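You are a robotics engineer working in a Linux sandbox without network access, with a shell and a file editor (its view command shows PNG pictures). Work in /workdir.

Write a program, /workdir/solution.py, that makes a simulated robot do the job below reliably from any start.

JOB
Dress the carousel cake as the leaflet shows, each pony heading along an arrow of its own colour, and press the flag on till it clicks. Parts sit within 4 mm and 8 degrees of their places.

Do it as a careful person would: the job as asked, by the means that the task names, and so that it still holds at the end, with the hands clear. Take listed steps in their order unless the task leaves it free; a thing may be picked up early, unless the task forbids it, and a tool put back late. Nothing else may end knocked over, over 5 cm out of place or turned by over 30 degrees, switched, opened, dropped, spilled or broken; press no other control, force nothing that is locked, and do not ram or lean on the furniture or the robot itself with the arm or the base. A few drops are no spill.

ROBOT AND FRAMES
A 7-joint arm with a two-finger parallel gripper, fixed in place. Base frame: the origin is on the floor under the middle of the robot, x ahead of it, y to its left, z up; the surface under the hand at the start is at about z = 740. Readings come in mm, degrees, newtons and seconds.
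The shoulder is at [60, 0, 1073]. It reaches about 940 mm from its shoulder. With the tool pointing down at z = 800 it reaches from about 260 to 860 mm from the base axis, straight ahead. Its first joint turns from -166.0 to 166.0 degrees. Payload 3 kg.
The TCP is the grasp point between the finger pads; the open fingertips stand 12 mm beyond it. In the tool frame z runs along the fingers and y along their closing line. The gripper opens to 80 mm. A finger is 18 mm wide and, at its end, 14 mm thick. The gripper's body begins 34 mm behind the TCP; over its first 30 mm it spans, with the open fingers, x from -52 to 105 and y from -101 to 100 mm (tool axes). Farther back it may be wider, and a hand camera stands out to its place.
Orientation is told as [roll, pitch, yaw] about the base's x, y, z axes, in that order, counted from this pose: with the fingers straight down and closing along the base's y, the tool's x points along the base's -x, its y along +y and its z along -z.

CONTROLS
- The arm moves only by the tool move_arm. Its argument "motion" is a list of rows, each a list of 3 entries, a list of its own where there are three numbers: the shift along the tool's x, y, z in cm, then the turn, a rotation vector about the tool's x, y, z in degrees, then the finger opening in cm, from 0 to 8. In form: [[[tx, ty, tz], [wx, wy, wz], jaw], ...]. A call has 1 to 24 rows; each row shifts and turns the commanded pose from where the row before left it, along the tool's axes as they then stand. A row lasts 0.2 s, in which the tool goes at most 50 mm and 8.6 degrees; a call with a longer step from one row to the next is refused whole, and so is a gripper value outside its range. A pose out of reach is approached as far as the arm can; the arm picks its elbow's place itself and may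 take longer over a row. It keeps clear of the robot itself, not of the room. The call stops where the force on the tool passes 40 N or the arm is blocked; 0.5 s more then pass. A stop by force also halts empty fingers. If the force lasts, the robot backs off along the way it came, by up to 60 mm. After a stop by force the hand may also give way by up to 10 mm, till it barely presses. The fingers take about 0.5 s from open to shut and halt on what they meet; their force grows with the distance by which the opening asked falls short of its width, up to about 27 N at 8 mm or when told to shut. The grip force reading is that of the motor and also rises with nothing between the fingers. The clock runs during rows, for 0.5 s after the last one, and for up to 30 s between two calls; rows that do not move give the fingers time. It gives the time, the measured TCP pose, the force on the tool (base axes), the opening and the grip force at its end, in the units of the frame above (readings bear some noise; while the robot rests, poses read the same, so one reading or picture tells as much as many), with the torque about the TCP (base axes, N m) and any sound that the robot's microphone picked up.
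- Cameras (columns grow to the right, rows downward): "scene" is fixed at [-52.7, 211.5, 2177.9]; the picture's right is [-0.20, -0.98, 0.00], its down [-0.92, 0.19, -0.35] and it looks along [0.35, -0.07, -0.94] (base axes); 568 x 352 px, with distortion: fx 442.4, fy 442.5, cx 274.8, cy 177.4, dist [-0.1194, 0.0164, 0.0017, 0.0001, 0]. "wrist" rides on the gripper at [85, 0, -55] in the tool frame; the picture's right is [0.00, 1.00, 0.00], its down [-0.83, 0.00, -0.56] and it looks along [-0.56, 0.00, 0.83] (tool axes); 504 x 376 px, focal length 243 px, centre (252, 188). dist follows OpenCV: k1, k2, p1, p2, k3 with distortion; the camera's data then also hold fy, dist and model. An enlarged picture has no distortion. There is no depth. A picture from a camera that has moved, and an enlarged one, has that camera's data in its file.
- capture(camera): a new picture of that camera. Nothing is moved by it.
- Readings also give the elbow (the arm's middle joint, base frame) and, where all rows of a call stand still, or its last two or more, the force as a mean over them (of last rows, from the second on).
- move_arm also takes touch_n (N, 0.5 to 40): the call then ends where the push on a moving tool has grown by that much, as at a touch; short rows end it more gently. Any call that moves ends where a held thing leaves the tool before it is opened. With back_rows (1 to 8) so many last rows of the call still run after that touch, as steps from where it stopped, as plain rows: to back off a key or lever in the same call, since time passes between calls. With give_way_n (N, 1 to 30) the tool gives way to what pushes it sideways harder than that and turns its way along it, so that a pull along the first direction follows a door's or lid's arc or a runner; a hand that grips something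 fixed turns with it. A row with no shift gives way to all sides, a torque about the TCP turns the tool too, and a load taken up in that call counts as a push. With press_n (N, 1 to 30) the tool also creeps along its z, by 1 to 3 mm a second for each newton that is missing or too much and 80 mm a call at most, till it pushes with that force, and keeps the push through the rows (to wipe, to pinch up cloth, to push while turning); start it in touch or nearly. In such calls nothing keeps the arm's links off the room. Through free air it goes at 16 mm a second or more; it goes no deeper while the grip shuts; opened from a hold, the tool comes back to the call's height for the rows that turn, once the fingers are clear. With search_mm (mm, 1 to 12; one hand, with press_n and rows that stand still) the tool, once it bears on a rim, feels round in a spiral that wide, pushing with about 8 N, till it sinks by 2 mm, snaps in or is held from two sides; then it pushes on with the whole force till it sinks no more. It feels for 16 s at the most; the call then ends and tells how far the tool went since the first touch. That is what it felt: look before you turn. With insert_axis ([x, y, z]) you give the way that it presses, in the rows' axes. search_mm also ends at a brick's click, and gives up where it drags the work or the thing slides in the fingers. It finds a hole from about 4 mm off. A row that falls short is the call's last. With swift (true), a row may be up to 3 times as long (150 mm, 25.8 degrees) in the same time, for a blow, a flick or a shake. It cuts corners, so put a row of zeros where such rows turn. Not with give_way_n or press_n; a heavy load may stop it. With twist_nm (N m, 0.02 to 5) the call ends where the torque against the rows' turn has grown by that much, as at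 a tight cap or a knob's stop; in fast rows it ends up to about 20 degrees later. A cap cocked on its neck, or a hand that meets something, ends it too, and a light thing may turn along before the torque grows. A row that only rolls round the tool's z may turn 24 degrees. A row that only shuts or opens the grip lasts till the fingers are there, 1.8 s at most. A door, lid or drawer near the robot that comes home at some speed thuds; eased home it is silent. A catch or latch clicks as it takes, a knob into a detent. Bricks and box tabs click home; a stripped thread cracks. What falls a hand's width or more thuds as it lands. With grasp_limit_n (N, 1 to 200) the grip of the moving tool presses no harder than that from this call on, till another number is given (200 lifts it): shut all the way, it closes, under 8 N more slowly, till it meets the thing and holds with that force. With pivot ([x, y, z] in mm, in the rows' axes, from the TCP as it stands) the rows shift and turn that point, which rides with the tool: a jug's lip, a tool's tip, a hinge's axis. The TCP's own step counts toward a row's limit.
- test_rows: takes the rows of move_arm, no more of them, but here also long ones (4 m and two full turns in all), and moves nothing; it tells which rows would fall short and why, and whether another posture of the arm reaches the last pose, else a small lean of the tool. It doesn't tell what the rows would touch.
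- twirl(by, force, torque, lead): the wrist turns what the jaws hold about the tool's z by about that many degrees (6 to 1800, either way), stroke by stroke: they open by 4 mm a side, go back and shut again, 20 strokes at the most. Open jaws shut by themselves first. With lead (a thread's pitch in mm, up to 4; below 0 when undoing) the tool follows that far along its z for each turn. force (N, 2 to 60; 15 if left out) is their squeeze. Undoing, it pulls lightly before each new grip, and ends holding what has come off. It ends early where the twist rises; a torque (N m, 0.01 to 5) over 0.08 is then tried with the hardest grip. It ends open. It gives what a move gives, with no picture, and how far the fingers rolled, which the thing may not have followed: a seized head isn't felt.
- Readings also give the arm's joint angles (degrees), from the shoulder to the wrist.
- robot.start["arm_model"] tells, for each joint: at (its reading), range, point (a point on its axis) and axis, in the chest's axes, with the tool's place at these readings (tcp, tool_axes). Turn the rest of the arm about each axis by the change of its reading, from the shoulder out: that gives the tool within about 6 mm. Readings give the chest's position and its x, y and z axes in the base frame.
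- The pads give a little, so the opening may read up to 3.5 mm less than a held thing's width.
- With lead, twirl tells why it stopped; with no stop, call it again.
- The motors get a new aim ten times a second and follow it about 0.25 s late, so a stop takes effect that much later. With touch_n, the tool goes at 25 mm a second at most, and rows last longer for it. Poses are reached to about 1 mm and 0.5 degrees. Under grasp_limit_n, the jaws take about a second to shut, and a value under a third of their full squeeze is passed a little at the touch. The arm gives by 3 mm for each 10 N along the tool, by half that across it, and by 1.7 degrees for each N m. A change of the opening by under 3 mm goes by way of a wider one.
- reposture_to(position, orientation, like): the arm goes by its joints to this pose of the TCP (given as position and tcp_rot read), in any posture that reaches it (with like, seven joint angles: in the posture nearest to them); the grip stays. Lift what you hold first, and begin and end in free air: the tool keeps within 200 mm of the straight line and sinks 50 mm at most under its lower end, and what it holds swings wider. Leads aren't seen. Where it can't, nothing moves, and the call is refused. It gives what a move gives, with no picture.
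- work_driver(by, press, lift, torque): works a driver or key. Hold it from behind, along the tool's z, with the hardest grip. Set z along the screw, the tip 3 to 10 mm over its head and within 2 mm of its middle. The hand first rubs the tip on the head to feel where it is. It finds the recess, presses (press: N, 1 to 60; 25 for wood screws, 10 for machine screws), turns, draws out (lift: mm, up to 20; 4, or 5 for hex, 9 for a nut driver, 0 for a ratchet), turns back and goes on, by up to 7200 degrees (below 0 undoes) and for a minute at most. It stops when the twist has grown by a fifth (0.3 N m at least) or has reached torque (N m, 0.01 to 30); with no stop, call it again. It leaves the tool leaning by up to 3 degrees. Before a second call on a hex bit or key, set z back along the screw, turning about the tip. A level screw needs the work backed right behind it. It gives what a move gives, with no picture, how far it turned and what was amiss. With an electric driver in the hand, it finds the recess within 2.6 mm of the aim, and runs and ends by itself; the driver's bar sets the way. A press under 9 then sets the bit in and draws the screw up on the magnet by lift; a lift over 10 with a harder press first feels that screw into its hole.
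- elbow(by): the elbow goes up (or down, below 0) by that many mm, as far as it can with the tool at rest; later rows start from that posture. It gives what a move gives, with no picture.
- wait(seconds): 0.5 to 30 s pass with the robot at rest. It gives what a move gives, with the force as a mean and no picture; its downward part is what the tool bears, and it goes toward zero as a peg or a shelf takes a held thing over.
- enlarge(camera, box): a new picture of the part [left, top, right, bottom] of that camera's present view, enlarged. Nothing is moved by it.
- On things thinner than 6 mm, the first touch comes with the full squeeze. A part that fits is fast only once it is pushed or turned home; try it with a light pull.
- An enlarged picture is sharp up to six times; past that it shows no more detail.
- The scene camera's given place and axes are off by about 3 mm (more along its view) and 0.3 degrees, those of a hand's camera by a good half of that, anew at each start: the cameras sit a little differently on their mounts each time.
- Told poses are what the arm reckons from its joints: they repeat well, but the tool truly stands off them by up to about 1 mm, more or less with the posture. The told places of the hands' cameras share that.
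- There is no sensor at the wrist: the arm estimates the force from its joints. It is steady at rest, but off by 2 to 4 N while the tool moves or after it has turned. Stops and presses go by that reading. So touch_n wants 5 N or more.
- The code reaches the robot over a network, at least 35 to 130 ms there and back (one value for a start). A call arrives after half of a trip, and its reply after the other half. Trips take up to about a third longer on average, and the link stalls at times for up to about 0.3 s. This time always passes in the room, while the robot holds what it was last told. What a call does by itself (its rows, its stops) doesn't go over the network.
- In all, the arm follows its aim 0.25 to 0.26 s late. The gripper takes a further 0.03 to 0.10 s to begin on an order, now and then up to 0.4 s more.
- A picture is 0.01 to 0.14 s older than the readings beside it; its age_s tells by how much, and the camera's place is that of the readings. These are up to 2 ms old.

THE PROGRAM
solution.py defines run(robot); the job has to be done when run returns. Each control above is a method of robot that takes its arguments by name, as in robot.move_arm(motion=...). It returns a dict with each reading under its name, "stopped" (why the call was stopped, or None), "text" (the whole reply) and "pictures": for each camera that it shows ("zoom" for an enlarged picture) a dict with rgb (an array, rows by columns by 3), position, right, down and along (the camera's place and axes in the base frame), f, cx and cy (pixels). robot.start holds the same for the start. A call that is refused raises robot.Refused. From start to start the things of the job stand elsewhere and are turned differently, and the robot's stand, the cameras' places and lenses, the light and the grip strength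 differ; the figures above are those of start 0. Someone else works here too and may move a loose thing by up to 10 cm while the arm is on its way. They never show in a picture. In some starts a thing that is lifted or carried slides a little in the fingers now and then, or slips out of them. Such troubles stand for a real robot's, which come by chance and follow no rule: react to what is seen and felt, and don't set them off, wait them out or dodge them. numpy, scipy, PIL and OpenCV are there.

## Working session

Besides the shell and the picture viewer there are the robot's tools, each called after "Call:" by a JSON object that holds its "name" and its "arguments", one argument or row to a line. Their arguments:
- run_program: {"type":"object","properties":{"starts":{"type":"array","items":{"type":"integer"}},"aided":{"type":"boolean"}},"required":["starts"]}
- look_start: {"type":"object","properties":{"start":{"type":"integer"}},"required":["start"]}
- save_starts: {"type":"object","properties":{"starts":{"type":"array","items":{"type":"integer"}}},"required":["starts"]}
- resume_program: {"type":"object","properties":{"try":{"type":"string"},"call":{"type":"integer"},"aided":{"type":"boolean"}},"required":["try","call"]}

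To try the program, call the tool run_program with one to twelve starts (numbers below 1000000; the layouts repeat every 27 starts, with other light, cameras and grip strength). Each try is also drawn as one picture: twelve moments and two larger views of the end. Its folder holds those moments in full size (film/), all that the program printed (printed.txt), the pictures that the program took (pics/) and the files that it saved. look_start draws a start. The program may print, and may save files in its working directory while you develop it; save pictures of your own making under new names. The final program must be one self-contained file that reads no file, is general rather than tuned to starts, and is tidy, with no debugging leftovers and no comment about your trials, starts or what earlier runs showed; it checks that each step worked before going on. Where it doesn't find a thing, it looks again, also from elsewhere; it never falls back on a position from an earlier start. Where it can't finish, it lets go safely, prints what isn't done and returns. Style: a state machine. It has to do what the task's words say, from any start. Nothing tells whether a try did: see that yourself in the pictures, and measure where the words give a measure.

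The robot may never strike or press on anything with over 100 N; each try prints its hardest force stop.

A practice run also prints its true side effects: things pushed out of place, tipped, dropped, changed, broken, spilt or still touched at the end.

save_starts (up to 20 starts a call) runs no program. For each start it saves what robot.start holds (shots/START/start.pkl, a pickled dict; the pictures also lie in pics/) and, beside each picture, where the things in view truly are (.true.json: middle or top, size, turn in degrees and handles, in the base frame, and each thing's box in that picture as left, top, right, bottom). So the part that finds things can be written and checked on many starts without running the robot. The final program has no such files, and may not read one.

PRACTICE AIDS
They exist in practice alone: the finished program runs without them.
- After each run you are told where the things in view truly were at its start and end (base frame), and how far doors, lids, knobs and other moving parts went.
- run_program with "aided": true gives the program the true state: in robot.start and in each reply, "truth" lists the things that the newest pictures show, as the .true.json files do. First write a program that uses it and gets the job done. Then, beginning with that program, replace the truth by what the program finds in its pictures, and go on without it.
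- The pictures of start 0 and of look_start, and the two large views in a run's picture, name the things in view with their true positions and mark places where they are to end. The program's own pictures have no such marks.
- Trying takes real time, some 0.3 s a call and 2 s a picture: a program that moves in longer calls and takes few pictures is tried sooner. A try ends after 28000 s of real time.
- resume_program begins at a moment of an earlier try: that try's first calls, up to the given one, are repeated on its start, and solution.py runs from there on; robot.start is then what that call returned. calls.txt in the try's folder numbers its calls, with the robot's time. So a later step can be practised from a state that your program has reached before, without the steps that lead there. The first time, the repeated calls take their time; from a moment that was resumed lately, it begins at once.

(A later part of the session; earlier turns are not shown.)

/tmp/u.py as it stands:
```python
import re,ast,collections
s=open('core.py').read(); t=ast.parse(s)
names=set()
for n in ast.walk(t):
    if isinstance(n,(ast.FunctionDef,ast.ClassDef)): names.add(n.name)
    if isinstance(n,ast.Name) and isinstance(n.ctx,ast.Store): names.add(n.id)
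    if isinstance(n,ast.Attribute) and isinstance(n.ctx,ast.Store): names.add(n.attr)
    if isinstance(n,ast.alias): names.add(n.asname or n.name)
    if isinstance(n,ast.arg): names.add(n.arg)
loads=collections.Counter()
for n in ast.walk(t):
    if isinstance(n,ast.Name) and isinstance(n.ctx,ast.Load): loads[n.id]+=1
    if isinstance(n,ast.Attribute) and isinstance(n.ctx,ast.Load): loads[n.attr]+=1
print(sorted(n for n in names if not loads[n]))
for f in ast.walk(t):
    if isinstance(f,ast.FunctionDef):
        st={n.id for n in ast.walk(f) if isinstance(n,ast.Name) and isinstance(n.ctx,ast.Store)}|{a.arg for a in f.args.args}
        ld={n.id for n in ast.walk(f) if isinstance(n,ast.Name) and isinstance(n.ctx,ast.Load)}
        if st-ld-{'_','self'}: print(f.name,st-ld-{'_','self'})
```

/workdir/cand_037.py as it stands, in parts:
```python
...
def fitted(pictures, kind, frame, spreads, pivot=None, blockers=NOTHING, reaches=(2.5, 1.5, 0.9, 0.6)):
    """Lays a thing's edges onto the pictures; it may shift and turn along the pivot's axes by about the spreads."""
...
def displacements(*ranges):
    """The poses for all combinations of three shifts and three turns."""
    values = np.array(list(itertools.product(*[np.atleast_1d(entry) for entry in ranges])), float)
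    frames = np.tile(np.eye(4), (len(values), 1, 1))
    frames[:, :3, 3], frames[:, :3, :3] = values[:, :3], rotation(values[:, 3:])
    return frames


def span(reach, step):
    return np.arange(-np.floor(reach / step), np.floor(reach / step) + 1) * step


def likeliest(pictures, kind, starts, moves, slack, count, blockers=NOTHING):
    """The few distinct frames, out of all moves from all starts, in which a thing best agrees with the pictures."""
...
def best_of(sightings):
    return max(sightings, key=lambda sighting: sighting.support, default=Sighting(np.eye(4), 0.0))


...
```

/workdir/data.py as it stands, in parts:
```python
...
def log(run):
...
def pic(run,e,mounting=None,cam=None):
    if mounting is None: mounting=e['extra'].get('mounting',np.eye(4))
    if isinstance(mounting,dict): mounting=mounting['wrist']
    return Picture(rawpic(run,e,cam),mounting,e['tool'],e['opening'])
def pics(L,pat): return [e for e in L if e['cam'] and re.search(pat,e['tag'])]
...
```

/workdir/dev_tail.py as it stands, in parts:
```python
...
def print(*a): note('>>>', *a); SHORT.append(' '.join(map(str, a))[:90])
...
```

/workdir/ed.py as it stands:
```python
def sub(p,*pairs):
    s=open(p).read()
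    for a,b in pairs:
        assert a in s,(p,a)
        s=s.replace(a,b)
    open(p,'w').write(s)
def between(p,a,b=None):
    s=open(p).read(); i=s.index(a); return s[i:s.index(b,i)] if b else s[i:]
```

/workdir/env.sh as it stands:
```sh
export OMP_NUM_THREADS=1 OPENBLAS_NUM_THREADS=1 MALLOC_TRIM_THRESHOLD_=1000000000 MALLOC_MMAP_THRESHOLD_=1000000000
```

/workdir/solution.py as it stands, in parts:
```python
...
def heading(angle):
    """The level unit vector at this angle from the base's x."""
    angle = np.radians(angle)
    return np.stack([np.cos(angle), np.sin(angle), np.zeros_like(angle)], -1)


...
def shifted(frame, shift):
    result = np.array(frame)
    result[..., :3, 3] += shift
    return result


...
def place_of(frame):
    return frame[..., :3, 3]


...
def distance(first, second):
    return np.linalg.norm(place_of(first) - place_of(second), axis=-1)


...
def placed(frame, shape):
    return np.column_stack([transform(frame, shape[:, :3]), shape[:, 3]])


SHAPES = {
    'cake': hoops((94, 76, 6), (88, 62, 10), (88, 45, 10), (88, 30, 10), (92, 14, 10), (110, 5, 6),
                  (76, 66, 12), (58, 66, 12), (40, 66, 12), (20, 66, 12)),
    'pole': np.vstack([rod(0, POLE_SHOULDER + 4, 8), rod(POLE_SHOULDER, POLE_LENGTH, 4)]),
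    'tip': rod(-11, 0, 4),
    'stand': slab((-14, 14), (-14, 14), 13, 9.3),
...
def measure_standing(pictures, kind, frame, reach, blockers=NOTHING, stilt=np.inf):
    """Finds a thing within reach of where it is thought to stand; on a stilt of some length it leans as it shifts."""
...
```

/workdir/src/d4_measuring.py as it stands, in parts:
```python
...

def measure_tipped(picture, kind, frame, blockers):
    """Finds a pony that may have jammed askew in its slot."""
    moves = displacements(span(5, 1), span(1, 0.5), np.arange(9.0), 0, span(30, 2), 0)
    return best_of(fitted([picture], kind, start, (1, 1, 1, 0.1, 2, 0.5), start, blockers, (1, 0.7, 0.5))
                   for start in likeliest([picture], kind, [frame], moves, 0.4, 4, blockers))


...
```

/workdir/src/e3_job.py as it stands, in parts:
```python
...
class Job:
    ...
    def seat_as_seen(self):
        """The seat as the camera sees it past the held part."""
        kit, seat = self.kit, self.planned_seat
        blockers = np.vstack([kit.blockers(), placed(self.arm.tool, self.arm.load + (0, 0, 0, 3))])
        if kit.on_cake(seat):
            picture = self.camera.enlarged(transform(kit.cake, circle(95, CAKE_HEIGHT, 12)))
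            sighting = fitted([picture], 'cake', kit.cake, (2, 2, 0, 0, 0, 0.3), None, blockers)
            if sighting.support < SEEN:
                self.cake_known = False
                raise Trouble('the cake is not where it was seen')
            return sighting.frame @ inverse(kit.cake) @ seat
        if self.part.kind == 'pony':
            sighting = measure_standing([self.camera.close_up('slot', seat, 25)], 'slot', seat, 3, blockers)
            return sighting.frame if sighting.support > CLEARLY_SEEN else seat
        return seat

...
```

```bash
cd /workdir; . ./env.sh; cp cand_037.py good_037.py; python3 - <<'E'
from ed import *
sub('src/d4_measuring.py',('''def measure_tipped(''','''def measure_cake(picture, cake, blockers):
    """Finds the cake, which seems shifted by a few mm from one posture of the arm to another."""
    moves = displacements(span(8, 1), span(8, 1), 0, 0, 0, 0)
    return best_of(fitted([picture], 'cake', start, (2, 2, 0, 0, 0, 0.3), None, blockers)
                   for start in likeliest([picture], 'cake', [cake], moves, 0.8, 2, blockers))


def measure_tipped('''))
sub('src/e3_job.py',("sighting = fitted([picture], 'cake', kit.cake, (2, 2, 0, 0, 0, 0.3), None, blockers)","sighting = measure_cake(picture, kit.cake, blockers)"))
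E
cat build.sh; cat dev_tail.py; grep -n "slot" src/d2_models.py; ls *.py
```

```text
cat src/[a-e]*.py > core.py
cat core.py dev_tail.py $1 > solution.py


import pickle, time, traceback, sys, builtins
OUT = open('out.txt', 'w'); SHORT = []
def note(*a): builtins.print(*a, file=OUT, flush=True)
def print(*a): note('>>>', *a); SHORT.append(' '.join(map(str, a))[:90])
class Logged:
    def __init__(self, robot):
        self._r, self.start, self.Refused = robot, robot.start, robot.Refused
        self.n, self.tag, self.log, self.extra = 0, 'start', [], {}
        self._keep('start', {}, robot.start)
    def _keep(self, name, kw, r):
        self.log.append(dict(n=self.n, tag=self.tag, call=name, kw=kw, extra=dict(self.extra), reply={k: v for k, v in r.items() if k not in ('pictures', 'text')}, notes=self.notes(r), cam=list(r.get('pictures') or {})))
    def notes(self, r):
        skip = ('t', 'position', 'tcp_rot', 'wrist_force', 'ft_torque', 'opening', 'finger_force', 'joint angles', 'elbow', 'chest position', 'chest axes', 'mean force')
        return [l[:110] for l in r['text'].split('\n') if l.split(':')[0] not in skip and not l.startswith('joints allow')]
    def __getattr__(self, name):
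        def call(**kw):
            self.n += 1
            try: r = getattr(self._r, name)(**kw)
            except self.Refused as e: print('REFUSED', self.n, name, str(e)[:50]); note(kw); raise
            self._keep(name, kw, r); self.last = r
            if name in ('capture', 'enlarge'): note(f'  [{self.n}] pic')
            elif 'position' in r and (r.get('stopped') or self.notes(r) or 'INSERT' in self.tag):
                note(f"  [{self.n}] {name[:4]} t{r['t']} {r['position']} {r['tcp_rot']} F{r['wrist_force']} op{r['opening']} {self.notes(r) or ''}")
            return r
        return call
def _spy(name):
    f = globals()[name]
    def g(*a, **k):
        s = f(*a, **k); d = inverse(a[2]) @ s.frame
        note(f'     {name} {a[1]} support {s.support:.2f} moved {np.round(place_of(s.frame - a[2]), 1)} tilt {tilt_of(d):.1f} yaw {yaw_of(d):.1f}'); return s
    globals()[name] = g
_spy('measure_held'); _spy('measure_standing')
def _state(name):
    f = getattr(Job, name)
    def g(self):
        r = self.arm.robot; t0 = time.time(); p = self.part
        r.tag = f"{p.name if p else ''}:{name.upper()}"
        r.extra = dict(part=p and p.name, kind=p and p.kind, frame=p and p.frame, held=self.held, seat=self.seat, cake=self.kit.cake, mounting=self.camera.mounting.copy())
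        note(f'{r.tag} n{r.n} t{self.arm.reading["t"]}')
        if name == 'choose':
            STATES[r.n] = pickle.dumps(dict(cake=self.kit.cake, board=self.planner.board, things=self.planner.things, mounting=self.camera.mounting, slots=self.kit.rack_slots, tidied=self.kit.tidied, parts={q.name: (q.frame, q.seated) for q in self.kit.parts}))
            pickle.dump(STATES, open('states.pkl', 'wb'))
        nxt = f(self); nxt = HOOK(self, name) or nxt
        if name == 'choose' and self.part:
            t = self.transfer; note(f'== {self.part.name} cost {t.cost:.1f}', np.round(place_of(self.part.frame)), '->', np.round(place_of(t.seat)), 'tilt', round(180 - tilt_of(t.pick.goal)), f'{time.time() - t0:.0f}s')
            if not self.kit.on_cake(t.seat): SHORT.append('park ' + self.part.name)
        if name == 'calibrate': note('   mounting', np.round(place_of(self.camera.mounting), 1), 'cake', np.round(place_of(self.kit.cake), 1), round(yaw_of(self.kit.cake), 1))
        if name == 'aim': note('   seat moved', np.round(place_of(self.seat - self.transfer.seat), 1), 'goal moved', np.round(place_of(self.goal - self.way.goal), 1), round(angle_between(self.goal, self.way.goal), 1))
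        if name == 'survey':
            state = dict(cake=self.kit.cake, board=self.planner.board, parts={q.name: q.frame for q in self.kit.parts}, joints=self.arm.joints)
            if not os.path.exists('survey.pkl'): pickle.dump(state, open('survey.pkl', 'wb'))
            note('   lost', [q.name for q in self.kit.lost], f'{time.time() - t0:.0f}s')
            if self.kit.lost: SHORT.append('lost ' + str([q.name for q in self.kit.lost]))
            if STOP_AFTER_SURVEY: return State.END
        return nxt
    setattr(Job, name, g)
import os
for _s in State:
    if _s is not State.END: _state(_s.name.lower())
STOP_AFTER_SURVEY = False
STATES = {}
def restore(job, run, n):
    run = '/workdir/runs/' + run; kit = job.kit
    if os.path.exists(run + '/states.pkl'):
        S = pickle.loads(pickle.load(open(run + '/states.pkl', 'rb'))[n])
        kit.cake, job.planner.board, job.planner.things, kit.rack_slots, kit.tidied = S['cake'], S['board'], S['things'], S['slots'], S['tidied']
        for q in kit.parts: q.frame, q.seated = S['parts'][q.name]
        job.camera.mounting[:] = S['mounting']
    else:
        S = pickle.load(open(run + '/survey.pkl', 'rb')); kit.set_board(S['board']); kit.set_cake(S['cake'])
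        for q in kit.parts: kit.found(q, S['parts'][q.name])
        job.camera.mounting[:] = pickle.load(open(run + '/log.pkl', 'rb'))[-1]['extra']['mounting']
    job.planner.surveyed = job.cake_known = True
def resume_at(run, n):
    def start(self):
        restore(self, run, n); return State.CHOOSE
    Job.start = start
def HOOK(job, name): pass
def run(robot):
    r = Logged(robot); t0 = time.time()
    try: Job(r).run()
    except Exception: print(traceback.format_exc()[-90:]); note(traceback.format_exc())
    pickle.dump(r.log, open('log.pkl', 'wb'))
    import resource; builtins.print(' | '.join(SHORT)[-500:], f'[{time.time() - t0:.0f}s {resource.getrusage(0).ru_maxrss >> 10}MB]')
161:    'slot': [Marks(along_outline(CORNERS[[0, 2, 6, 4]] * (13.5, 4.4, 0) + UP * RACK_HEIGHT, 1))],
aided1.py
aided2.py
body.py
c163.py
c185.py
c185b.py
cand_037.py
core.py
data.py
dev.py
dev_log.py
dev_tail.py
dims.py
ed.py
ev_aim.py
ev_cal.py
ev_cal2.py
ev_find.py
ev_flag.py
ev_hand.py
ev_placed.py
ev_seat.py
ev_show.py
ev_sum.py
f154.py
fl.py
good_028.py
good_032.py
good_033.py
good_037.py
hard.py
hk1.py
hk2.py
hk3.py
hk4.py
hk5.py
hk_r.py
kin.py
lg.py
lib0.py
m1.py
m2.py
mont.py
off1.py
off2.py
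off3.py
off4.py
off5.py
off6.py
off7.py
ov.py
p164.py
pegs.py
pv.py
q164.py
shw.py
simplan.py
solution.py
stats.py
summ.py
sv.py
t33.py
t36.py
t58.py
tb.py
tf.py
th.py
th2.py
th3.py
tile.py
v181.py
v36.py
vabs.py
vis.py
vm.py
vslot.py
vslot2.py
vslot3.py
vspin.py
w320.py
why.py
x1.py
```

```bash
cd /workdir; . ./env.sh; sh build.sh; cp good_037.py solution.py; cat vslot3.py; cat > ev_reach.py <<'E'
from data import *
import sys
rng=np.random.default_rng(0)
# slot: pictures in AIM after the held look, off the cake; shift the prior by 4.5 mm and see what reach 3 and 6 give
rows=[]
for r in sorted(glob.glob('runs/036_*')):
    L=log(r); E=pics(L,'pony.*:AIM')
    for a,e in zip(E,E[1:]):
        x=e['extra']
        if e['n']!=a['n']+1 or np.linalg.norm(place_of(x['seat']-x['cake'])[:2])<95: continue
        p=pic(r,e); seat=x['seat']; b=placed(e['tool']@x['held'],SHAPES['pony']+(0,0,0,3))
        ref=measure_standing([p],'slot',seat,3,b); wide=measure_standing([p],'slot',seat,6,b)
        out=[]
        for ang in (0,90,180,270):
            s=shifted(ref.frame,heading(float(ang))*4.5)
            out.append([(round(m.support,2),round(distance(m.frame,ref.frame),1)) for m in (measure_standing([p],'slot',s,k,b) for k in (3,6))])
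        print(r[9:],e['n'],'ref %.2f off %.1f | wide %.2f d %.1f |'%(ref.support,distance(ref.frame,seat),wide.support,distance(wide.frame,ref.frame)),' '.join('%.2f/%.1f>%.2f/%.1f'%(*o[0],*o[1]) for o in out))
E
python3 ev_reach.py
```

```text
from data import *
LOOKS['slot']=[Marks(along_outline(CORNERS[[0,2,6,4]]*(13.5,4.4,0)+UP*10.3,1))]
SHAPES['slot']=slab((-10,10),(0,0),10,5); SPIN_SEARCH['slot']=(0,1)
LG={}
for r,e,s in pickle.load(open('/tmp/slots.pkl','rb')):
    L=LG.setdefault(r,None) or log(r); LG={r:L}
    P=pic(r,e); held=e['extra']['held']
    rel=[x for x in L if x['n']>e['n'] and x['tag'].endswith('RELEASE')][:1]
    if not rel: continue
    h=measure_held(P,'pony',e['tool']@held); seen=inverse(e['tool'])@h.frame
    bl=placed(h.frame,SHAPES['pony']+(0,0,0,3))
    g=measure_standing([P],'slot',s,3,bl); sh=Outline(P,'slot',s,bl).share
    fin=rel[0]['tool']@seen
    print(r[5:],e['n'],f'share {sh:.2f} sup {g.support:.2f}','old err',place_of(inverse(s)@fin).round(1),'new err',place_of(inverse(g.frame)@fin).round(1) if g.support else '', rel[0]['n']-e['n'])
start116 228 ref 0.93 off 0.1 | wide 0.93 d 0.0 | 0.30/7.1>0.93/0.1 0.93/0.0>0.93/0.1 0.55/1.7>0.93/0.1 0.93/0.1>0.93/0.1
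start154 229 ref 0.80 off 0.1 | wide 0.80 d 0.0 | 0.80/0.0>0.80/0.1 0.80/0.1>0.80/0.1 0.80/0.1>0.80/0.1 0.80/0.1>0.80/0.1
start154 274 ref 0.90 off 0.5 | wide 0.90 d 0.0 | 0.90/0.1>0.90/0.1 0.90/0.1>0.90/0.1 0.90/0.1>0.90/0.1 0.90/0.1>0.90/0.1
start164 206 ref 0.82 off 0.3 | wide 0.82 d 0.0 | 0.24/7.4>0.85/0.3 0.85/0.4>0.85/0.3 0.85/0.3>0.85/0.3 0.83/0.4>0.85/0.3
start164 214 ref 0.87 off 0.5 | wide 0.86 d 0.1 | 0.25/7.3>0.89/0.3 0.89/0.4>0.89/0.2 0.34/1.6>0.89/0.3 0.87/0.2>0.89/0.3
start164 265 ref 0.92 off 0.7 | wide 0.91 d 0.2 | 0.29/7.1>0.94/0.3 0.94/0.5>0.93/0.3 0.42/1.7>0.94/0.4 0.93/0.2>0.94/0.4
start164 311 ref 0.88 off 0.6 | wide 0.88 d 0.0 | 0.27/7.2>0.90/0.3 0.90/0.4>0.90/0.3 0.39/1.6>0.90/0.3 0.74/6.0>0.90/0.3
start167 234 ref 0.85 off 0.3 | wide 0.84 d 0.1 | 0.72/2.6>0.85/0.1 0.85/0.2>0.85/0.1 0.85/0.1>0.85/0.1 0.71/2.6>0.85/0.1
start167 256 ref 0.91 off 1.5 | wide 0.91 d 0.0 | 0.37/7.1>0.91/0.1 0.79/2.2>0.91/0.1 0.55/1.6>0.91/0.1 0.91/0.2>0.91/0.1
start181 155 ref 0.00 off 3.4 | wide 0.00 d 3.4 | 0.00/1.1>0.00/2.3 0.00/5.6>0.00/8.1 0.00/7.9>0.19/11.0 0.00/5.6>0.00/8.1
start181 252 ref 0.76 off 0.8 | wide 0.75 d 0.0 | 0.76/0.0>0.75/0.0 0.76/0.1>0.76/0.0 0.76/0.1>0.76/0.0 0.75/0.0>0.75/0.0
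start181 301 ref 0.92 off 1.1 | wide 0.92 d 0.0 | 0.92/0.1>0.92/0.1 0.92/0.1>0.92/0.1 0.92/0.1>0.92/0.1 0.92/0.1>0.92/0.1
start39 225 ref 0.95 off 0.3 | wide 0.95 d 0.0 | 0.95/0.1>0.95/0.1 0.95/0.1>0.95/0.1 0.95/0.1>0.95/0.1 0.95/0.1>0.95/0.1
start72 221 ref 0.92 off 1.1 | wide 0.92 d 0.0 | 0.92/0.2>0.92/0.1 0.92/0.1>0.92/0.1 0.92/0.1>0.92/0.1 0.92/0.1>0.92/0.1
start72 267 ref 0.89 off 1.2 | wide 0.88 d 0.0 | 0.89/0.1>0.89/0.1 0.89/0.1>0.89/0.1 0.89/0.1>0.89/0.1 0.89/0.1>0.89/0.1
start72 275 ref 0.86 off 0.4 | wide 0.86 d 0.1 | 0.87/0.1>0.87/0.1 0.87/0.1>0.87/0.1 0.87/0.1>0.87/0.1 0.87/0.1>0.87/0.1
start73 248 ref 0.89 off 0.6 | wide 0.88 d 0.0 | 0.89/0.2>0.89/0.1 0.89/0.1>0.89/0.1 0.89/0.1>0.89/0.1 0.89/0.2>0.89/0.1
start73 294 ref 0.88 off 0.1 | wide 0.87 d 0.0 | 0.88/0.1>0.87/0.1 0.88/0.1>0.88/0.1 0.87/0.1>0.87/0.1 0.87/0.1>0.87/0.1
```

```bash
cd /workdir; . ./env.sh; cat > ev_reach2.py <<'E'
from data import *
import sys,collections
rng=np.random.default_rng(0)
R=collections.defaultdict(list)
for r in sorted(glob.glob('runs/035_*')):
    L=log(r)
    for e in pics(L,':APPROACH'):
        x=e['extra']
        if e['call']!='enlarge' or x['frame'] is None: continue
        k=x['kind']
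        if k in('pony','stick') and rng.random()<.5: continue
        p=pic(r,e); f=x['frame']
        ref=measure_standing([p],k,f,5)
        if ref.support<.4: continue
        wide=measure_standing([p],k,f,8)
        s=shifted(ref.frame,heading(rng.uniform(0,360))*6.5)
        a,b=(measure_standing([p],k,s,n) for n in (5,8))
        R[k].append((distance(ref.frame,f),ref.support,wide.support,distance(wide.frame,ref.frame),a.support,distance(a.frame,ref.frame),b.support,distance(b.frame,ref.frame)))
for k,v in R.items():
    v=np.array(v)
    print(k,len(v),'offset p50/p95/max',np.percentile(v[:,0],(50,95,100)).round(1),'wide differs>0.7:',(v[:,3]>.7).sum(),'max',v[:,3].max().round(1),'worst loss',(v[:,1]-v[:,2]).max().round(2),
      '| shifted 6.5: r5 ok',((v[:,5]<1)&(v[:,4]>.32)).sum(),'false',((v[:,5]>=1)&(v[:,4]>.32)).sum(),' r8 ok',((v[:,7]<1)&(v[:,6]>.32)).sum(),'false',((v[:,7]>=1)&(v[:,6]>.32)).sum())
E
time python3 ev_reach2.py
```

```text
pole 12 offset p50/p95/max [0.8 2.3 3.6] wide differs>0.7: 0 max 0.2 worst loss 0.01 | shifted 6.5: r5 ok 12 false 0  r8 ok 12 false 0
pony 46 offset p50/p95/max [0.9 1.5 2. ] wide differs>0.7: 2 max 1.4 worst loss 0.14 | shifted 6.5: r5 ok 40 false 5  r8 ok 45 false 1
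stick 44 offset p50/p95/max [0.9 1.4 1.8] wide differs>0.7: 0 max 0.4 worst loss 0.0 | shifted 6.5: r5 ok 44 false 0  r8 ok 44 false 0
canopy 11 offset p50/p95/max [0.7 1.3 1.4] wide differs>0.7: 0 max 0.0 worst loss 0.0 | shifted 6.5: r5 ok 11 false 0  r8 ok 11 false 0
bead 12 offset p50/p95/max [0.9 2.  2.4] wide differs>0.7: 0 max 0.1 worst loss 0.0 | shifted 6.5: r5 ok 12 false 0  r8 ok 12 false 0
flag 12 offset p50/p95/max [0.9 2.8 4.8] wide differs>0.7: 0 max 0.2 worst loss 0.0 | shifted 6.5: r5 ok 11 false 1  r8 ok 12 false 0
real	1m58.370s
user	1m58.196s
sys	0m0.100s
```

```bash
cd /workdir; . ./env.sh; python3 - <<'E'
from ed import *
sub('src/e3_job.py',("'slot', seat, 3, blockers)","'slot', seat, 6, blockers)"))
E
sh build.sh; cp core.py solution.py; cp core.py cand_038.py; diff good_037.py solution.py; python3 -c "import solution"; python3 /tmp/u.py 2>/dev/null | head; awk 'length>120' solution.py | wc -l
```

```text
1159a1160,1166
> def measure_cake(picture, cake, blockers):
>     """Finds the cake, which seems shifted by a few mm from one posture of the arm to another."""
>     moves = displacements(span(8, 1), span(8, 1), 0, 0, 0, 0)
>     return best_of(fitted([picture], 'cake', start, (2, 2, 0, 0, 0, 0.3), None, blockers)
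>                    for start in likeliest([picture], 'cake', [cake], moves, 0.8, 2, blockers))
> 
> 
2050c2057
<             sighting = fitted([picture], 'cake', kit.cake, (2, 2, 0, 0, 0, 0.3), None, blockers)
---
>             sighting = measure_cake(picture, kit.cake, blockers)
2056c2063
<             sighting = measure_standing([self.camera.close_up('slot', seat, 25)], 'slot', seat, 3, blockers)
---
>             sighting = measure_standing([self.camera.close_up('slot', seat, 25)], 'slot', seat, 6, blockers)
['_', '__init__', 'calibrate', 'carry', 'choose', 'find_cake', 'grasp', 'insert', 'put_back', 'recover', 'sight_tip', 'straighten', 'survey', 'verify', 'withdraw']
edges {'eye'}
0
```

Call:
{"name": "run_program", "arguments": {
  "starts": [188,189,190,191,192,193,194,195,196,197,198,199]
}}

```text
start 188: the program ran to its end; ended at 730 s after 438 calls; force stops 0; side effects: none; picture: runs/038_start188/film.png
truly, at the start (base frame, mm): iced cake middle [515.0, 175.0, 791.0], turned -90.0 degrees; pink pony biscuit middle [430.0, 560.0, 782.0], turned -90.0 degrees; blue pony biscuit middle [510.0, 473.0, 782.0], turned -90.0 degrees; yellow pony biscuit middle [590.0, 560.0, 782.0], turned 90.0 degrees; pink pony biscuit middle [590.0, 473.0, 782.0], turned 90.0 degrees; blue pony biscuit middle [510.0, 560.0, 782.0], turned -90.0 degrees; yellow pony biscuit middle [430.0, 473.0, 782.0], turned -90.0 degrees; candy stick middle [430.0, 400.0, 819.0], turned -90.0 degrees; candy stick middle [510.0, 400.0, 819.0], turned -90.0 degrees; candy stick middle [590.0, 400.0, 819.0], turned -90.0 degrees; candy stick middle [430.0, 345.0, 819.0], turned -90.0 degrees; candy stick middle [510.0, 345.0, 819.0], turned -90.0 degrees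; candy stick middle [590.0, 345.0, 819.0], turned -90.0 degrees; centre pole middle [602.0, -7.0, 863.0], turned -90.0 degrees; striped canopy middle [464.0, -176.0, 788.0], turned 90.0 degrees; wooden bead middle [476.0, -24.0, 762.0], turned 105.0 degrees
truly, at the end (base frame, mm): iced cake middle [515.0, 175.0, 791.0], turned -90.0 degrees; pink pony biscuit middle [480.0, 235.0, 846.0], turned -150.0 degrees; blue pony biscuit middle [444.0, 175.0, 846.0], turned -90.0 degrees; yellow pony biscuit middle [480.0, 114.0, 846.0], turned -30.0 degrees; candy stick middle [455.0, 140.0, 871.0], turned -124.0 degrees; candy stick middle [454.0, 209.0, 871.0], turned -123.0 degrees; striped canopy middle [516.0, 176.0, 958.0], turned 90.0 degrees; wooden bead middle [516.0, 175.0, 1004.0], turned 144.0 degrees; pennant flag middle [516.0, 160.0, 1049.0], turned -90.0 degrees
The carousel is dressed and the flag has clicked.

start 189: the program ran to its end; ended at 716 s after 442 calls; force stops 0; side effects: none; picture: runs/038_start189/film.png
truly, at the start (base frame, mm): iced cake middle [415.0, 125.0, 791.0], turned -90.0 degrees; pink pony biscuit middle [330.0, 510.0, 782.0], turned -90.0 degrees; blue pony biscuit middle [410.0, 423.0, 782.0], turned -90.0 degrees; yellow pony biscuit middle [490.0, 510.0, 782.0], turned 90.0 degrees; pink pony biscuit middle [490.0, 423.0, 782.0], turned 90.0 degrees; blue pony biscuit middle [410.0, 510.0, 782.0], turned -90.0 degrees; yellow pony biscuit middle [330.0, 423.0, 782.0], turned -90.0 degrees; candy stick middle [330.0, 350.0, 819.0], turned -90.0 degrees; candy stick middle [410.0, 350.0, 819.0], turned -90.0 degrees; candy stick middle [490.0, 350.0, 819.0], turned -90.0 degrees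; candy stick middle [330.0, 295.0, 819.0], turned -90.0 degrees; candy stick middle [410.0, 295.0, 819.0], turned -90.0 degrees; candy stick middle [490.0, 295.0, 819.0], turned -90.0 degrees; centre pole middle [502.0, -57.0, 863.0], turned -90.0 degrees; striped canopy middle [419.0, -235.0, 788.0], turned 76.0 degrees; wooden bead middle [404.0, -85.0, 762.0], turned 99.0 degrees
truly, at the end (base frame, mm): iced cake middle [415.0, 125.0, 791.0], turned -90.0 degrees; pink pony biscuit middle [380.0, 186.0, 846.0], turned -150.0 degrees; blue pony biscuit middle [346.0, 125.0, 846.0], turned -90.0 degrees; yellow pony biscuit middle [381.0, 64.0, 846.0], turned -30.0 degrees; candy stick middle [355.0, 90.0, 871.0], turned -124.0 degrees; candy stick middle [354.0, 160.0, 871.0], turned -123.0 degrees; striped canopy middle [415.0, 124.0, 958.0], turned 150.0 degrees; wooden bead middle [414.0, 125.0, 1004.0], turned 113.0 degrees; pennant flag middle [415.0, 109.0, 1049.0], turned -90.0 degrees
The carousel is dressed and the flag has clicked.

start 190: the program ran to its end; ended at 732 s after 462 calls; force stops 0; side effects: none; picture: runs/038_start190/film.png
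truly, at the start (base frame, mm): iced cake middle [515.0, 175.0, 791.0], turned -90.0 degrees; pink pony biscuit middle [430.0, 560.0, 782.0], turned -90.0 degrees; blue pony biscuit middle [510.0, 473.0, 782.0], turned -90.0 degrees; yellow pony biscuit middle [590.0, 560.0, 782.0], turned 90.0 degrees; pink pony biscuit middle [590.0, 473.0, 782.0], turned 90.0 degrees; blue pony biscuit middle [510.0, 560.0, 782.0], turned -90.0 degrees; yellow pony biscuit middle [430.0, 473.0, 782.0], turned -90.0 degrees; candy stick middle [430.0, 400.0, 819.0], turned -90.0 degrees; candy stick middle [510.0, 400.0, 819.0], turned -90.0 degrees; candy stick middle [590.0, 400.0, 819.0], turned -90.0 degrees; candy stick middle [430.0, 345.0, 819.0], turned -90.0 degrees; candy stick middle [510.0, 345.0, 819.0], turned -90.0 degrees; candy stick middle [590.0, 345.0, 819.0], turned -90.0 degrees; centre pole middle [602.0, -7.0, 863.0], turned -90.0 degrees; striped canopy middle [545.0, -155.0, 788.0], turned -90.0 degrees; wooden bead middle [678.0, 174.0, 750.0], turned 154.0 degrees
truly, at the end (base frame, mm): iced cake middle [515.0, 175.0, 791.0], turned -90.0 degrees; pink pony biscuit middle [480.0, 236.0, 846.0], turned -150.0 degrees; yellow pony biscuit middle [550.0, 236.0, 846.0], turned 150.0 degrees; blue pony biscuit middle [444.0, 176.0, 846.0], turned -90.0 degrees; yellow pony biscuit middle [479.0, 115.0, 846.0], turned -30.0 degrees; candy stick middle [454.0, 211.0, 871.0], turned -92.0 degrees; candy stick middle [454.0, 141.0, 871.0], turned -122.0 degrees; striped canopy middle [515.0, 174.0, 958.0], turned -30.0 degrees; wooden bead middle [515.0, 175.0, 1004.0], turned 70.0 degrees; pennant flag middle [515.0, 160.0, 1049.0], turned -90.0 degrees
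The pink pony stopped 3 mm short of its seat.
The carousel is dressed and the flag has clicked.

start 191: the program ran to its end; ended at 874 s after 524 calls; force stops 0; side effects: none; picture: runs/038_start191/film.png
truly, at the start (base frame, mm): iced cake middle [415.0, 325.0, 791.0], turned -90.0 degrees; pink pony biscuit middle [330.0, 710.0, 782.0], turned -90.0 degrees; blue pony biscuit middle [410.0, 623.0, 782.0], turned -90.0 degrees; yellow pony biscuit middle [490.0, 710.0, 782.0], turned 90.0 degrees; pink pony biscuit middle [490.0, 623.0, 782.0], turned 90.0 degrees; blue pony biscuit middle [410.0, 710.0, 782.0], turned -90.0 degrees; yellow pony biscuit middle [330.0, 623.0, 782.0], turned -90.0 degrees; candy stick middle [330.0, 550.0, 819.0], turned -90.0 degrees; candy stick middle [410.0, 550.0, 819.0], turned -90.0 degrees; candy stick middle [490.0, 550.0, 819.0], turned -90.0 degrees; candy stick middle [330.0, 495.0, 819.0], turned -90.0 degrees; candy stick middle [410.0, 495.0, 819.0], turned -90.0 degrees; candy stick middle [490.0, 495.0, 819.0], turned -90.0 degrees; centre pole middle [502.0, 143.0, 863.0], turned -90.0 degrees; striped canopy middle [432.0, -56.0, 788.0], turned 65.0 degrees; wooden bead middle [384.0, 112.0, 762.0], turned -108.0 degrees
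truly, at the end (base frame, mm): iced cake middle [415.0, 325.0, 791.0], turned -90.0 degrees; pink pony biscuit middle [380.0, 386.0, 846.0], turned -150.0 degrees; blue pony biscuit middle [345.0, 325.0, 846.0], turned -90.0 degrees; yellow pony biscuit middle [380.0, 265.0, 846.0], turned -30.0 degrees; candy stick middle [354.0, 290.0, 871.0], turned -124.0 degrees; candy stick middle [355.0, 360.0, 871.0], turned -92.0 degrees; striped canopy middle [415.0, 325.0, 958.0], turned 150.0 degrees; wooden bead middle [415.0, 324.0, 1004.0], turned -81.0 degrees; pennant flag middle [415.0, 310.0, 1049.0], turned -90.0 degrees
The carousel is dressed and the flag has clicked.

start 192: the program ran to its end; ended at 740 s after 445 calls; force stops 0; side effects: none; picture: runs/038_start192/film.png
truly, at the start (base frame, mm): iced cake middle [415.0, 175.0, 791.0], turned -90.0 degrees; pink pony biscuit middle [330.0, 560.0, 782.0], turned -90.0 degrees; blue pony biscuit middle [410.0, 473.0, 782.0], turned -90.0 degrees; yellow pony biscuit middle [490.0, 560.0, 782.0], turned 90.0 degrees; pink pony biscuit middle [490.0, 473.0, 782.0], turned 90.0 degrees; blue pony biscuit middle [410.0, 560.0, 782.0], turned -90.0 degrees; yellow pony biscuit middle [330.0, 473.0, 782.0], turned -90.0 degrees; candy stick middle [330.0, 400.0, 819.0], turned -90.0 degrees; candy stick middle [410.0, 400.0, 819.0], turned -90.0 degrees; candy stick middle [490.0, 400.0, 819.0], turned -90.0 degrees; candy stick middle [330.0, 345.0, 819.0], turned -90.0 degrees; candy stick middle [410.0, 345.0, 819.0], turned -90.0 degrees; candy stick middle [490.0, 345.0, 819.0], turned -90.0 degrees; centre pole middle [502.0, -7.0, 863.0], turned -90.0 degrees; striped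 canopy middle [406.0, -176.0, 788.0], turned -168.0 degrees; wooden bead middle [541.0, -36.0, 762.0], turned 9.0 degrees
truly, at the end (base frame, mm): iced cake middle [415.0, 175.0, 791.0], turned -90.0 degrees; pink pony biscuit middle [380.0, 236.0, 846.0], turned -150.0 degrees; blue pony biscuit middle [345.0, 175.0, 846.0], turned -90.0 degrees; yellow pony biscuit middle [380.0, 114.0, 846.0], turned -30.0 degrees; pink pony biscuit middle [450.0, 115.0, 846.0], turned 30.0 degrees; blue pony biscuit middle [485.0, 174.0, 846.0], turned 90.0 degrees; candy stick middle [415.0, 105.0, 871.0], turned -94.0 degrees; candy stick middle [355.0, 210.0, 871.0], turned -96.0 degrees; candy stick middle [354.0, 140.0, 871.0], turned -93.0 degrees; centre pole middle [415.0, 175.0, 915.0], turned -60.0 degrees; striped canopy middle [415.0, 175.0, 958.0], turned -90.0 degrees; wooden bead middle [415.0, 176.0, 1004.0], turned -38.0 degrees; pennant flag middle [415.0, 160.0, 1049.0], turned -89.0 degrees
The carousel is dressed and the flag has clicked.

start 193: the program ran to its end; ended at 723 s after 480 calls; force stops 0; side effects: none; picture: runs/038_start193/film.png
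truly, at the start (base frame, mm): iced cake middle [417.0, -382.0, 791.0], turned -135.0 degrees; pink pony biscuit middle [629.0, -49.0, 782.0], turned -135.0 degrees; blue pony biscuit middle [624.0, -167.0, 782.0], turned -135.0 degrees; yellow pony biscuit middle [743.0, -162.0, 782.0], turned 45.0 degrees; pink pony biscuit middle [681.0, -224.0, 782.0], turned 45.0 degrees; blue pony biscuit middle [686.0, -106.0, 782.0], turned -135.0 degrees; yellow pony biscuit middle [568.0, -111.0, 782.0], turned -135.0 degrees; candy stick middle [516.0, -162.0, 819.0], turned -135.0 degrees; candy stick middle [573.0, -219.0, 819.0], turned -135.0 degrees; candy stick middle [629.0, -276.0, 819.0], turned -135.0 degrees; candy stick middle [477.0, -201.0, 819.0], turned -135.0 degrees; candy stick middle [534.0, -258.0, 819.0], turned -135.0 degrees; candy stick middle [591.0, -314.0, 819.0], turned -135.0 degrees; centre pole middle [350.0, -572.0, 863.0], turned -135.0 degrees; striped canopy middle [123.0, -658.0, 788.0], turned 170.0 degrees; wooden bead middle [581.0, -464.0, 750.0], turned -21.0 degrees
truly, at the end (base frame, mm): iced cake middle [417.0, -382.0, 791.0], turned -135.0 degrees; pink pony biscuit middle [436.0, -314.0, 846.0], turned 165.0 degrees; blue pony biscuit middle [367.0, -332.0, 846.0], turned -135.0 degrees; yellow pony biscuit middle [484.0, -364.0, 846.0], turned 105.0 degrees; pink pony biscuit middle [399.0, -449.0, 846.0], turned -15.0 degrees; blue pony biscuit middle [468.0, -432.0, 846.0], turned 45.0 degrees; yellow pony biscuit middle [349.0, -400.0, 846.0], turned -75.0 degrees; candy stick middle [368.0, -432.0, 871.0], turned 167.0 degrees; candy stick middle [400.0, -314.0, 871.0], turned -162.0 degrees; candy stick middle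 [485.0, -400.0, 871.0], turned -135.0 degrees; candy stick middle [435.0, -450.0, 871.0], turned -163.0 degrees; candy stick middle [467.0, -333.0, 871.0], turned -135.0 degrees; candy stick middle [350.0, -364.0, 871.0], turned -165.0 degrees; centre pole middle [593.0, -528.0, 820.0], turned 157.0 degrees; striped canopy middle [556.0, -528.0, 784.0], turned -160.0 degrees; wooden bead middle [417.0, -382.0, 839.0], turned -68.0 degrees
GRASP, bead: the fingers met something
The bead stopped 22 mm short of its seat.
VERIFY, bead: the part does not stand where it was set down
A bead was not found.
Not done: bead, flag.

start 194: the program ran to its end; ended at 768 s after 458 calls; force stops 0; side effects: none; picture: runs/038_start194/film.png
truly, at the start (base frame, mm): iced cake middle [515.0, 225.0, 791.0], turned -90.0 degrees; pink pony biscuit middle [430.0, 610.0, 782.0], turned -90.0 degrees; blue pony biscuit middle [510.0, 523.0, 782.0], turned -90.0 degrees; yellow pony biscuit middle [590.0, 610.0, 782.0], turned 90.0 degrees; pink pony biscuit middle [590.0, 523.0, 782.0], turned 90.0 degrees; blue pony biscuit middle [510.0, 610.0, 782.0], turned -90.0 degrees; yellow pony biscuit middle [430.0, 523.0, 782.0], turned -90.0 degrees; candy stick middle [430.0, 450.0, 819.0], turned -90.0 degrees; candy stick middle [510.0, 450.0, 819.0], turned -90.0 degrees; candy stick middle [590.0, 450.0, 819.0], turned -90.0 degrees; candy stick middle [430.0, 395.0, 819.0], turned -90.0 degrees; candy stick middle [510.0, 395.0, 819.0], turned -90.0 degrees; candy stick middle [590.0, 395.0, 819.0], turned -90.0 degrees; centre pole middle [602.0, 43.0, 863.0], turned -90.0 degrees; striped canopy middle [488.0, -165.0, 788.0], turned 170.0 degrees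; wooden bead middle [383.0, 12.0, 762.0], turned 152.0 degrees
truly, at the end (base frame, mm): iced cake middle [515.0, 225.0, 791.0], turned -90.0 degrees; pink pony biscuit middle [480.0, 286.0, 846.0], turned -150.0 degrees; blue pony biscuit middle [445.0, 225.0, 846.0], turned -90.0 degrees; yellow pony biscuit middle [480.0, 164.0, 846.0], turned -30.0 degrees; candy stick middle [454.0, 190.0, 871.0], turned -123.0 degrees; candy stick middle [454.0, 260.0, 871.0], turned -93.0 degrees; striped canopy middle [514.0, 225.0, 958.0], turned -149.0 degrees; wooden bead middle [514.0, 225.0, 1004.0], turned 127.0 degrees; pennant flag middle [515.0, 210.0, 1049.0], turned -90.0 degrees
The carousel is dressed and the flag has clicked.

start 195: the program ran to its end; ended at 786 s after 468 calls; force stops 0; side effects: none; picture: runs/038_start195/film.png
truly, at the start (base frame, mm): iced cake middle [465.0, 225.0, 791.0], turned -90.0 degrees; pink pony biscuit middle [380.0, 610.0, 782.0], turned -90.0 degrees; blue pony biscuit middle [460.0, 523.0, 782.0], turned -90.0 degrees; yellow pony biscuit middle [540.0, 610.0, 782.0], turned 90.0 degrees; pink pony biscuit middle [540.0, 523.0, 782.0], turned 90.0 degrees; blue pony biscuit middle [460.0, 610.0, 782.0], turned -90.0 degrees; yellow pony biscuit middle [380.0, 523.0, 782.0], turned -90.0 degrees; candy stick middle [380.0, 450.0, 819.0], turned -90.0 degrees; candy stick middle [460.0, 450.0, 819.0], turned -90.0 degrees; candy stick middle [540.0, 450.0, 819.0], turned -90.0 degrees; candy stick middle [380.0, 395.0, 819.0], turned -90.0 degrees; candy stick middle [460.0, 395.0, 819.0], turned -90.0 degrees; candy stick middle [540.0, 395.0, 819.0], turned -90.0 degrees;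 centre pole middle [552.0, 43.0, 863.0], turned -90.0 degrees; striped canopy middle [475.0, -151.0, 788.0], turned -5.0 degrees; wooden bead middle [367.0, 84.0, 762.0], turned 177.0 degrees
truly, at the end (base frame, mm): iced cake middle [465.0, 225.0, 791.0], turned -90.0 degrees; pink pony biscuit middle [430.0, 286.0, 846.0], turned -150.0 degrees; blue pony biscuit middle [395.0, 225.0, 846.0], turned -90.0 degrees; pink pony biscuit middle [501.0, 164.0, 846.0], turned 30.0 degrees; yellow pony biscuit middle [430.0, 165.0, 846.0], turned -30.0 degrees; candy stick middle [405.0, 190.0, 871.0], turned -122.0 degrees; candy stick middle [465.0, 156.0, 871.0], turned -123.0 degrees; candy stick middle [405.0, 261.0, 871.0], turned -120.0 degrees; centre pole middle [465.0, 225.0, 915.0], turned -90.0 degrees; striped canopy middle [466.0, 226.0, 958.0], turned 30.0 degrees; wooden bead middle [465.0, 226.0, 1004.0], turned -174.0 degrees; pennant flag middle [465.0, 210.0, 1049.0], turned -90.0 degrees
LIFT, blue pony: the part has slid too far to be carried
The pink pony stopped 8 mm short of its seat.
The pink pony stopped 8 mm short of its seat.
The carousel is dressed and the flag has clicked.

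start 196: the program ran to its end; ended at 728 s after 446 calls; force stops 0; side effects: none; picture: runs/038_start196/film.png
truly, at the start (base frame, mm): iced cake middle [465.0, 175.0, 791.0], turned -90.0 degrees; pink pony biscuit middle [380.0, 560.0, 782.0], turned -90.0 degrees; blue pony biscuit middle [460.0, 473.0, 782.0], turned -90.0 degrees; yellow pony biscuit middle [540.0, 560.0, 782.0], turned 90.0 degrees; pink pony biscuit middle [540.0, 473.0, 782.0], turned 90.0 degrees; blue pony biscuit middle [460.0, 560.0, 782.0], turned -90.0 degrees; yellow pony biscuit middle [380.0, 473.0, 782.0], turned -90.0 degrees; candy stick middle [380.0, 400.0, 819.0], turned -90.0 degrees; candy stick middle [460.0, 400.0, 819.0], turned -90.0 degrees; candy stick middle [540.0, 400.0, 819.0], turned -90.0 degrees; candy stick middle [380.0, 345.0, 819.0], turned -90.0 degrees; candy stick middle [460.0, 345.0, 819.0], turned -90.0 degrees; candy stick middle [540.0, 345.0, 819.0], turned -90.0 degrees; centre pole middle [552.0, -7.0, 863.0], turned -90.0 degrees; striped canopy middle [482.0, -203.0, 788.0], turned 75.0 degrees; wooden bead middle [330.0, -65.0, 762.0], turned -87.0 degrees
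truly, at the end (base frame, mm): iced cake middle [465.0, 175.0, 791.0], turned -90.0 degrees; pink pony biscuit middle [430.0, 236.0, 846.0], turned -150.0 degrees; blue pony biscuit middle [395.0, 175.0, 846.0], turned -90.0 degrees; yellow pony biscuit middle [430.0, 114.0, 846.0], turned -30.0 degrees; candy stick middle [404.0, 140.0, 871.0], turned -121.0 degrees; candy stick middle [404.0, 210.0, 871.0], turned -91.0 degrees; striped canopy middle [465.0, 175.0, 958.0], turned 90.0 degrees; wooden bead middle [465.0, 174.0, 1004.0], turned -89.0 degrees; pennant flag middle [465.0, 159.0, 1049.0], turned -90.0 degrees
LIFT, stick: the part has slid too far to be carried
The carousel is dressed and the flag has clicked.

start 197: the program ran to its end; ended at 755 s after 462 calls; force stops 0; side effects: none; picture: runs/038_start197/film.png
truly, at the start (base frame, mm): iced cake middle [505.0, 217.0, 791.0], turned -90.0 degrees; pink pony biscuit middle [419.0, 602.0, 782.0], turned -90.0 degrees; blue pony biscuit middle [499.0, 515.0, 782.0], turned -90.0 degrees; yellow pony biscuit middle [579.0, 602.0, 782.0], turned 90.0 degrees; pink pony biscuit middle [579.0, 515.0, 782.0], turned 90.0 degrees; blue pony biscuit middle [499.0, 602.0, 782.0], turned -90.0 degrees; yellow pony biscuit middle [419.0, 515.0, 782.0], turned -90.0 degrees; candy stick middle [419.0, 442.0, 819.0], turned -90.0 degrees; candy stick middle [499.0, 442.0, 819.0], turned -90.0 degrees; candy stick middle [579.0, 442.0, 819.0], turned -90.0 degrees; candy stick middle [419.0, 387.0, 819.0], turned -90.0 degrees; candy stick middle [499.0, 387.0, 819.0], turned -90.0 degrees; candy stick middle [579.0, 387.0, 819.0], turned -90.0 degrees; centre pole middle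 [592.0, 35.0, 863.0], turned -90.0 degrees; striped canopy middle [453.0, -148.0, 788.0], turned -76.0 degrees; wooden bead middle [362.0, 9.0, 762.0], turned -18.0 degrees
truly, at the end (base frame, mm): iced cake middle [505.0, 217.0, 791.0], turned -90.0 degrees; pink pony biscuit middle [470.0, 278.0, 846.0], turned -150.0 degrees; pink pony biscuit middle [541.0, 156.0, 846.0], turned 30.0 degrees; blue pony biscuit middle [435.0, 217.0, 846.0], turned -90.0 degrees; yellow pony biscuit middle [470.0, 156.0, 846.0], turned -30.0 degrees; candy stick middle [444.0, 182.0, 871.0], turned -92.0 degrees; candy stick middle [444.0, 252.0, 871.0], turned -122.0 degrees; candy stick middle [504.0, 147.0, 871.0], turned -123.0 degrees; centre pole middle [505.0, 216.0, 915.0], turned -60.0 degrees; striped canopy middle [505.0, 216.0, 958.0], turned -30.0 degrees; wooden bead middle [505.0, 216.0, 1004.0], turned -53.0 degrees; pennant flag middle [503.0, 202.0, 1049.0], turned -98.0 degrees
The carousel is dressed and the flag has clicked.

start 198: the program ran to its end; ended at 675 s after 421 calls; force stops 0; side effects: none; picture: runs/038_start198/film.png
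truly, at the start (base frame, mm): iced cake middle [311.0, 417.0, 791.0], turned -45.0 degrees; pink pony biscuit middle [-21.0, 629.0, 782.0], turned -45.0 degrees; blue pony biscuit middle [97.0, 624.0, 782.0], turned -45.0 degrees; yellow pony biscuit middle [92.0, 742.0, 782.0], turned 135.0 degrees; pink pony biscuit middle [154.0, 681.0, 782.0], turned 135.0 degrees; blue pony biscuit middle [36.0, 686.0, 782.0], turned -45.0 degrees; yellow pony biscuit middle [40.0, 568.0, 782.0], turned -45.0 degrees; candy stick middle [92.0, 516.0, 819.0], turned -45.0 degrees; candy stick middle [149.0, 573.0, 819.0], turned -45.0 degrees; candy stick middle [205.0, 629.0, 819.0], turned -45.0 degrees; candy stick middle [131.0, 477.0, 819.0], turned -45.0 degrees; candy stick middle [188.0, 534.0, 819.0], turned -45.0 degrees; candy stick middle [244.0, 590.0, 819.0], turned -45.0 degrees; centre pole middle [501.0, 350.0, 863.0], turned -45.0 degrees; striped canopy middle [562.0, 228.0, 788.0], turned -134.0 degrees; wooden bead middle [442.0, 175.0, 762.0], turned -122.0 degrees
truly, at the end (base frame, mm): iced cake middle [311.0, 417.0, 791.0], turned -45.0 degrees; pink pony biscuit middle [244.0, 436.0, 846.0], turned -105.0 degrees; blue pony biscuit middle [262.0, 368.0, 846.0], turned -45.0 degrees; yellow pony biscuit middle [329.0, 349.0, 846.0], turned 15.0 degrees; candy stick middle [243.0, 399.0, 871.0], turned -47.0 degrees; candy stick middle [293.0, 349.0, 871.0], turned -78.0 degrees; striped canopy middle [312.0, 417.0, 958.0], turned -105.0 degrees; wooden bead middle [312.0, 417.0, 1004.0], turned -57.0 degrees; pennant flag middle [322.0, 406.0, 1049.0], turned -45.0 degrees
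The carousel is dressed and the flag has clicked.

start 199: the program ran to its end; ended at 694 s after 438 calls; force stops 0; side effects: none; picture: runs/038_start199/film.png
truly, at the start (base frame, mm): iced cake middle [346.0, 453.0, 791.0], turned -45.0 degrees; pink pony biscuit middle [14.0, 665.0, 782.0], turned -45.0 degrees; blue pony biscuit middle [132.0, 660.0, 782.0], turned -45.0 degrees; yellow pony biscuit middle [127.0, 778.0, 782.0], turned 135.0 degrees; pink pony biscuit middle [189.0, 716.0, 782.0], turned 135.0 degrees; blue pony biscuit middle [71.0, 721.0, 782.0], turned -45.0 degrees; yellow pony biscuit middle [76.0, 603.0, 782.0], turned -45.0 degrees; candy stick middle [127.0, 552.0, 819.0], turned -45.0 degrees; candy stick middle [184.0, 608.0, 819.0], turned -45.0 degrees; candy stick middle [240.0, 665.0, 819.0], turned -45.0 degrees; candy stick middle [166.0, 513.0, 819.0], turned -45.0 degrees; candy stick middle [223.0, 569.0, 819.0], turned -45.0 degrees; candy stick middle [279.0, 626.0, 819.0], turned -45.0 degrees; centre pole middle [537.0, 385.0, 863.0], turned -45.0 degrees; striped canopy middle [590.0, 167.0, 788.0], turned 54.0 degrees; wooden bead middle [425.0, 619.0, 750.0], turned -102.0 degrees
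truly, at the end (base frame, mm): iced cake middle [346.0, 453.0, 791.0], turned -45.0 degrees; pink pony biscuit middle [280.0, 471.0, 846.0], turned -105.0 degrees; blue pony biscuit middle [397.0, 502.0, 846.0], turned 135.0 degrees; yellow pony biscuit middle [329.0, 521.0, 846.0], turned -165.0 degrees; blue pony biscuit middle [297.0, 404.0, 846.0], turned -45.0 degrees; yellow pony biscuit middle [365.0, 385.0, 846.0], turned 15.0 degrees; candy stick middle [329.0, 385.0, 871.0], turned -47.0 degrees; candy stick middle [297.0, 503.0, 871.0], turned -76.0 degrees; candy stick middle [364.0, 521.0, 871.0], turned -77.0 degrees; candy stick middle [279.0, 435.0, 871.0], turned -78.0 degrees; centre pole middle [346.0, 453.0, 915.0], turned -30.0 degrees; striped canopy middle [347.0, 453.0, 958.0], turned 75.0 degrees; wooden bead middle [347.0, 453.0, 1004.0], turned -114.0 degrees; pennant flag middle [357.0, 442.0, 1049.0], turned -45.0 degrees
LIFT, stick: the part has slid too far to be carried
The carousel is dressed and the flag has clicked.
```

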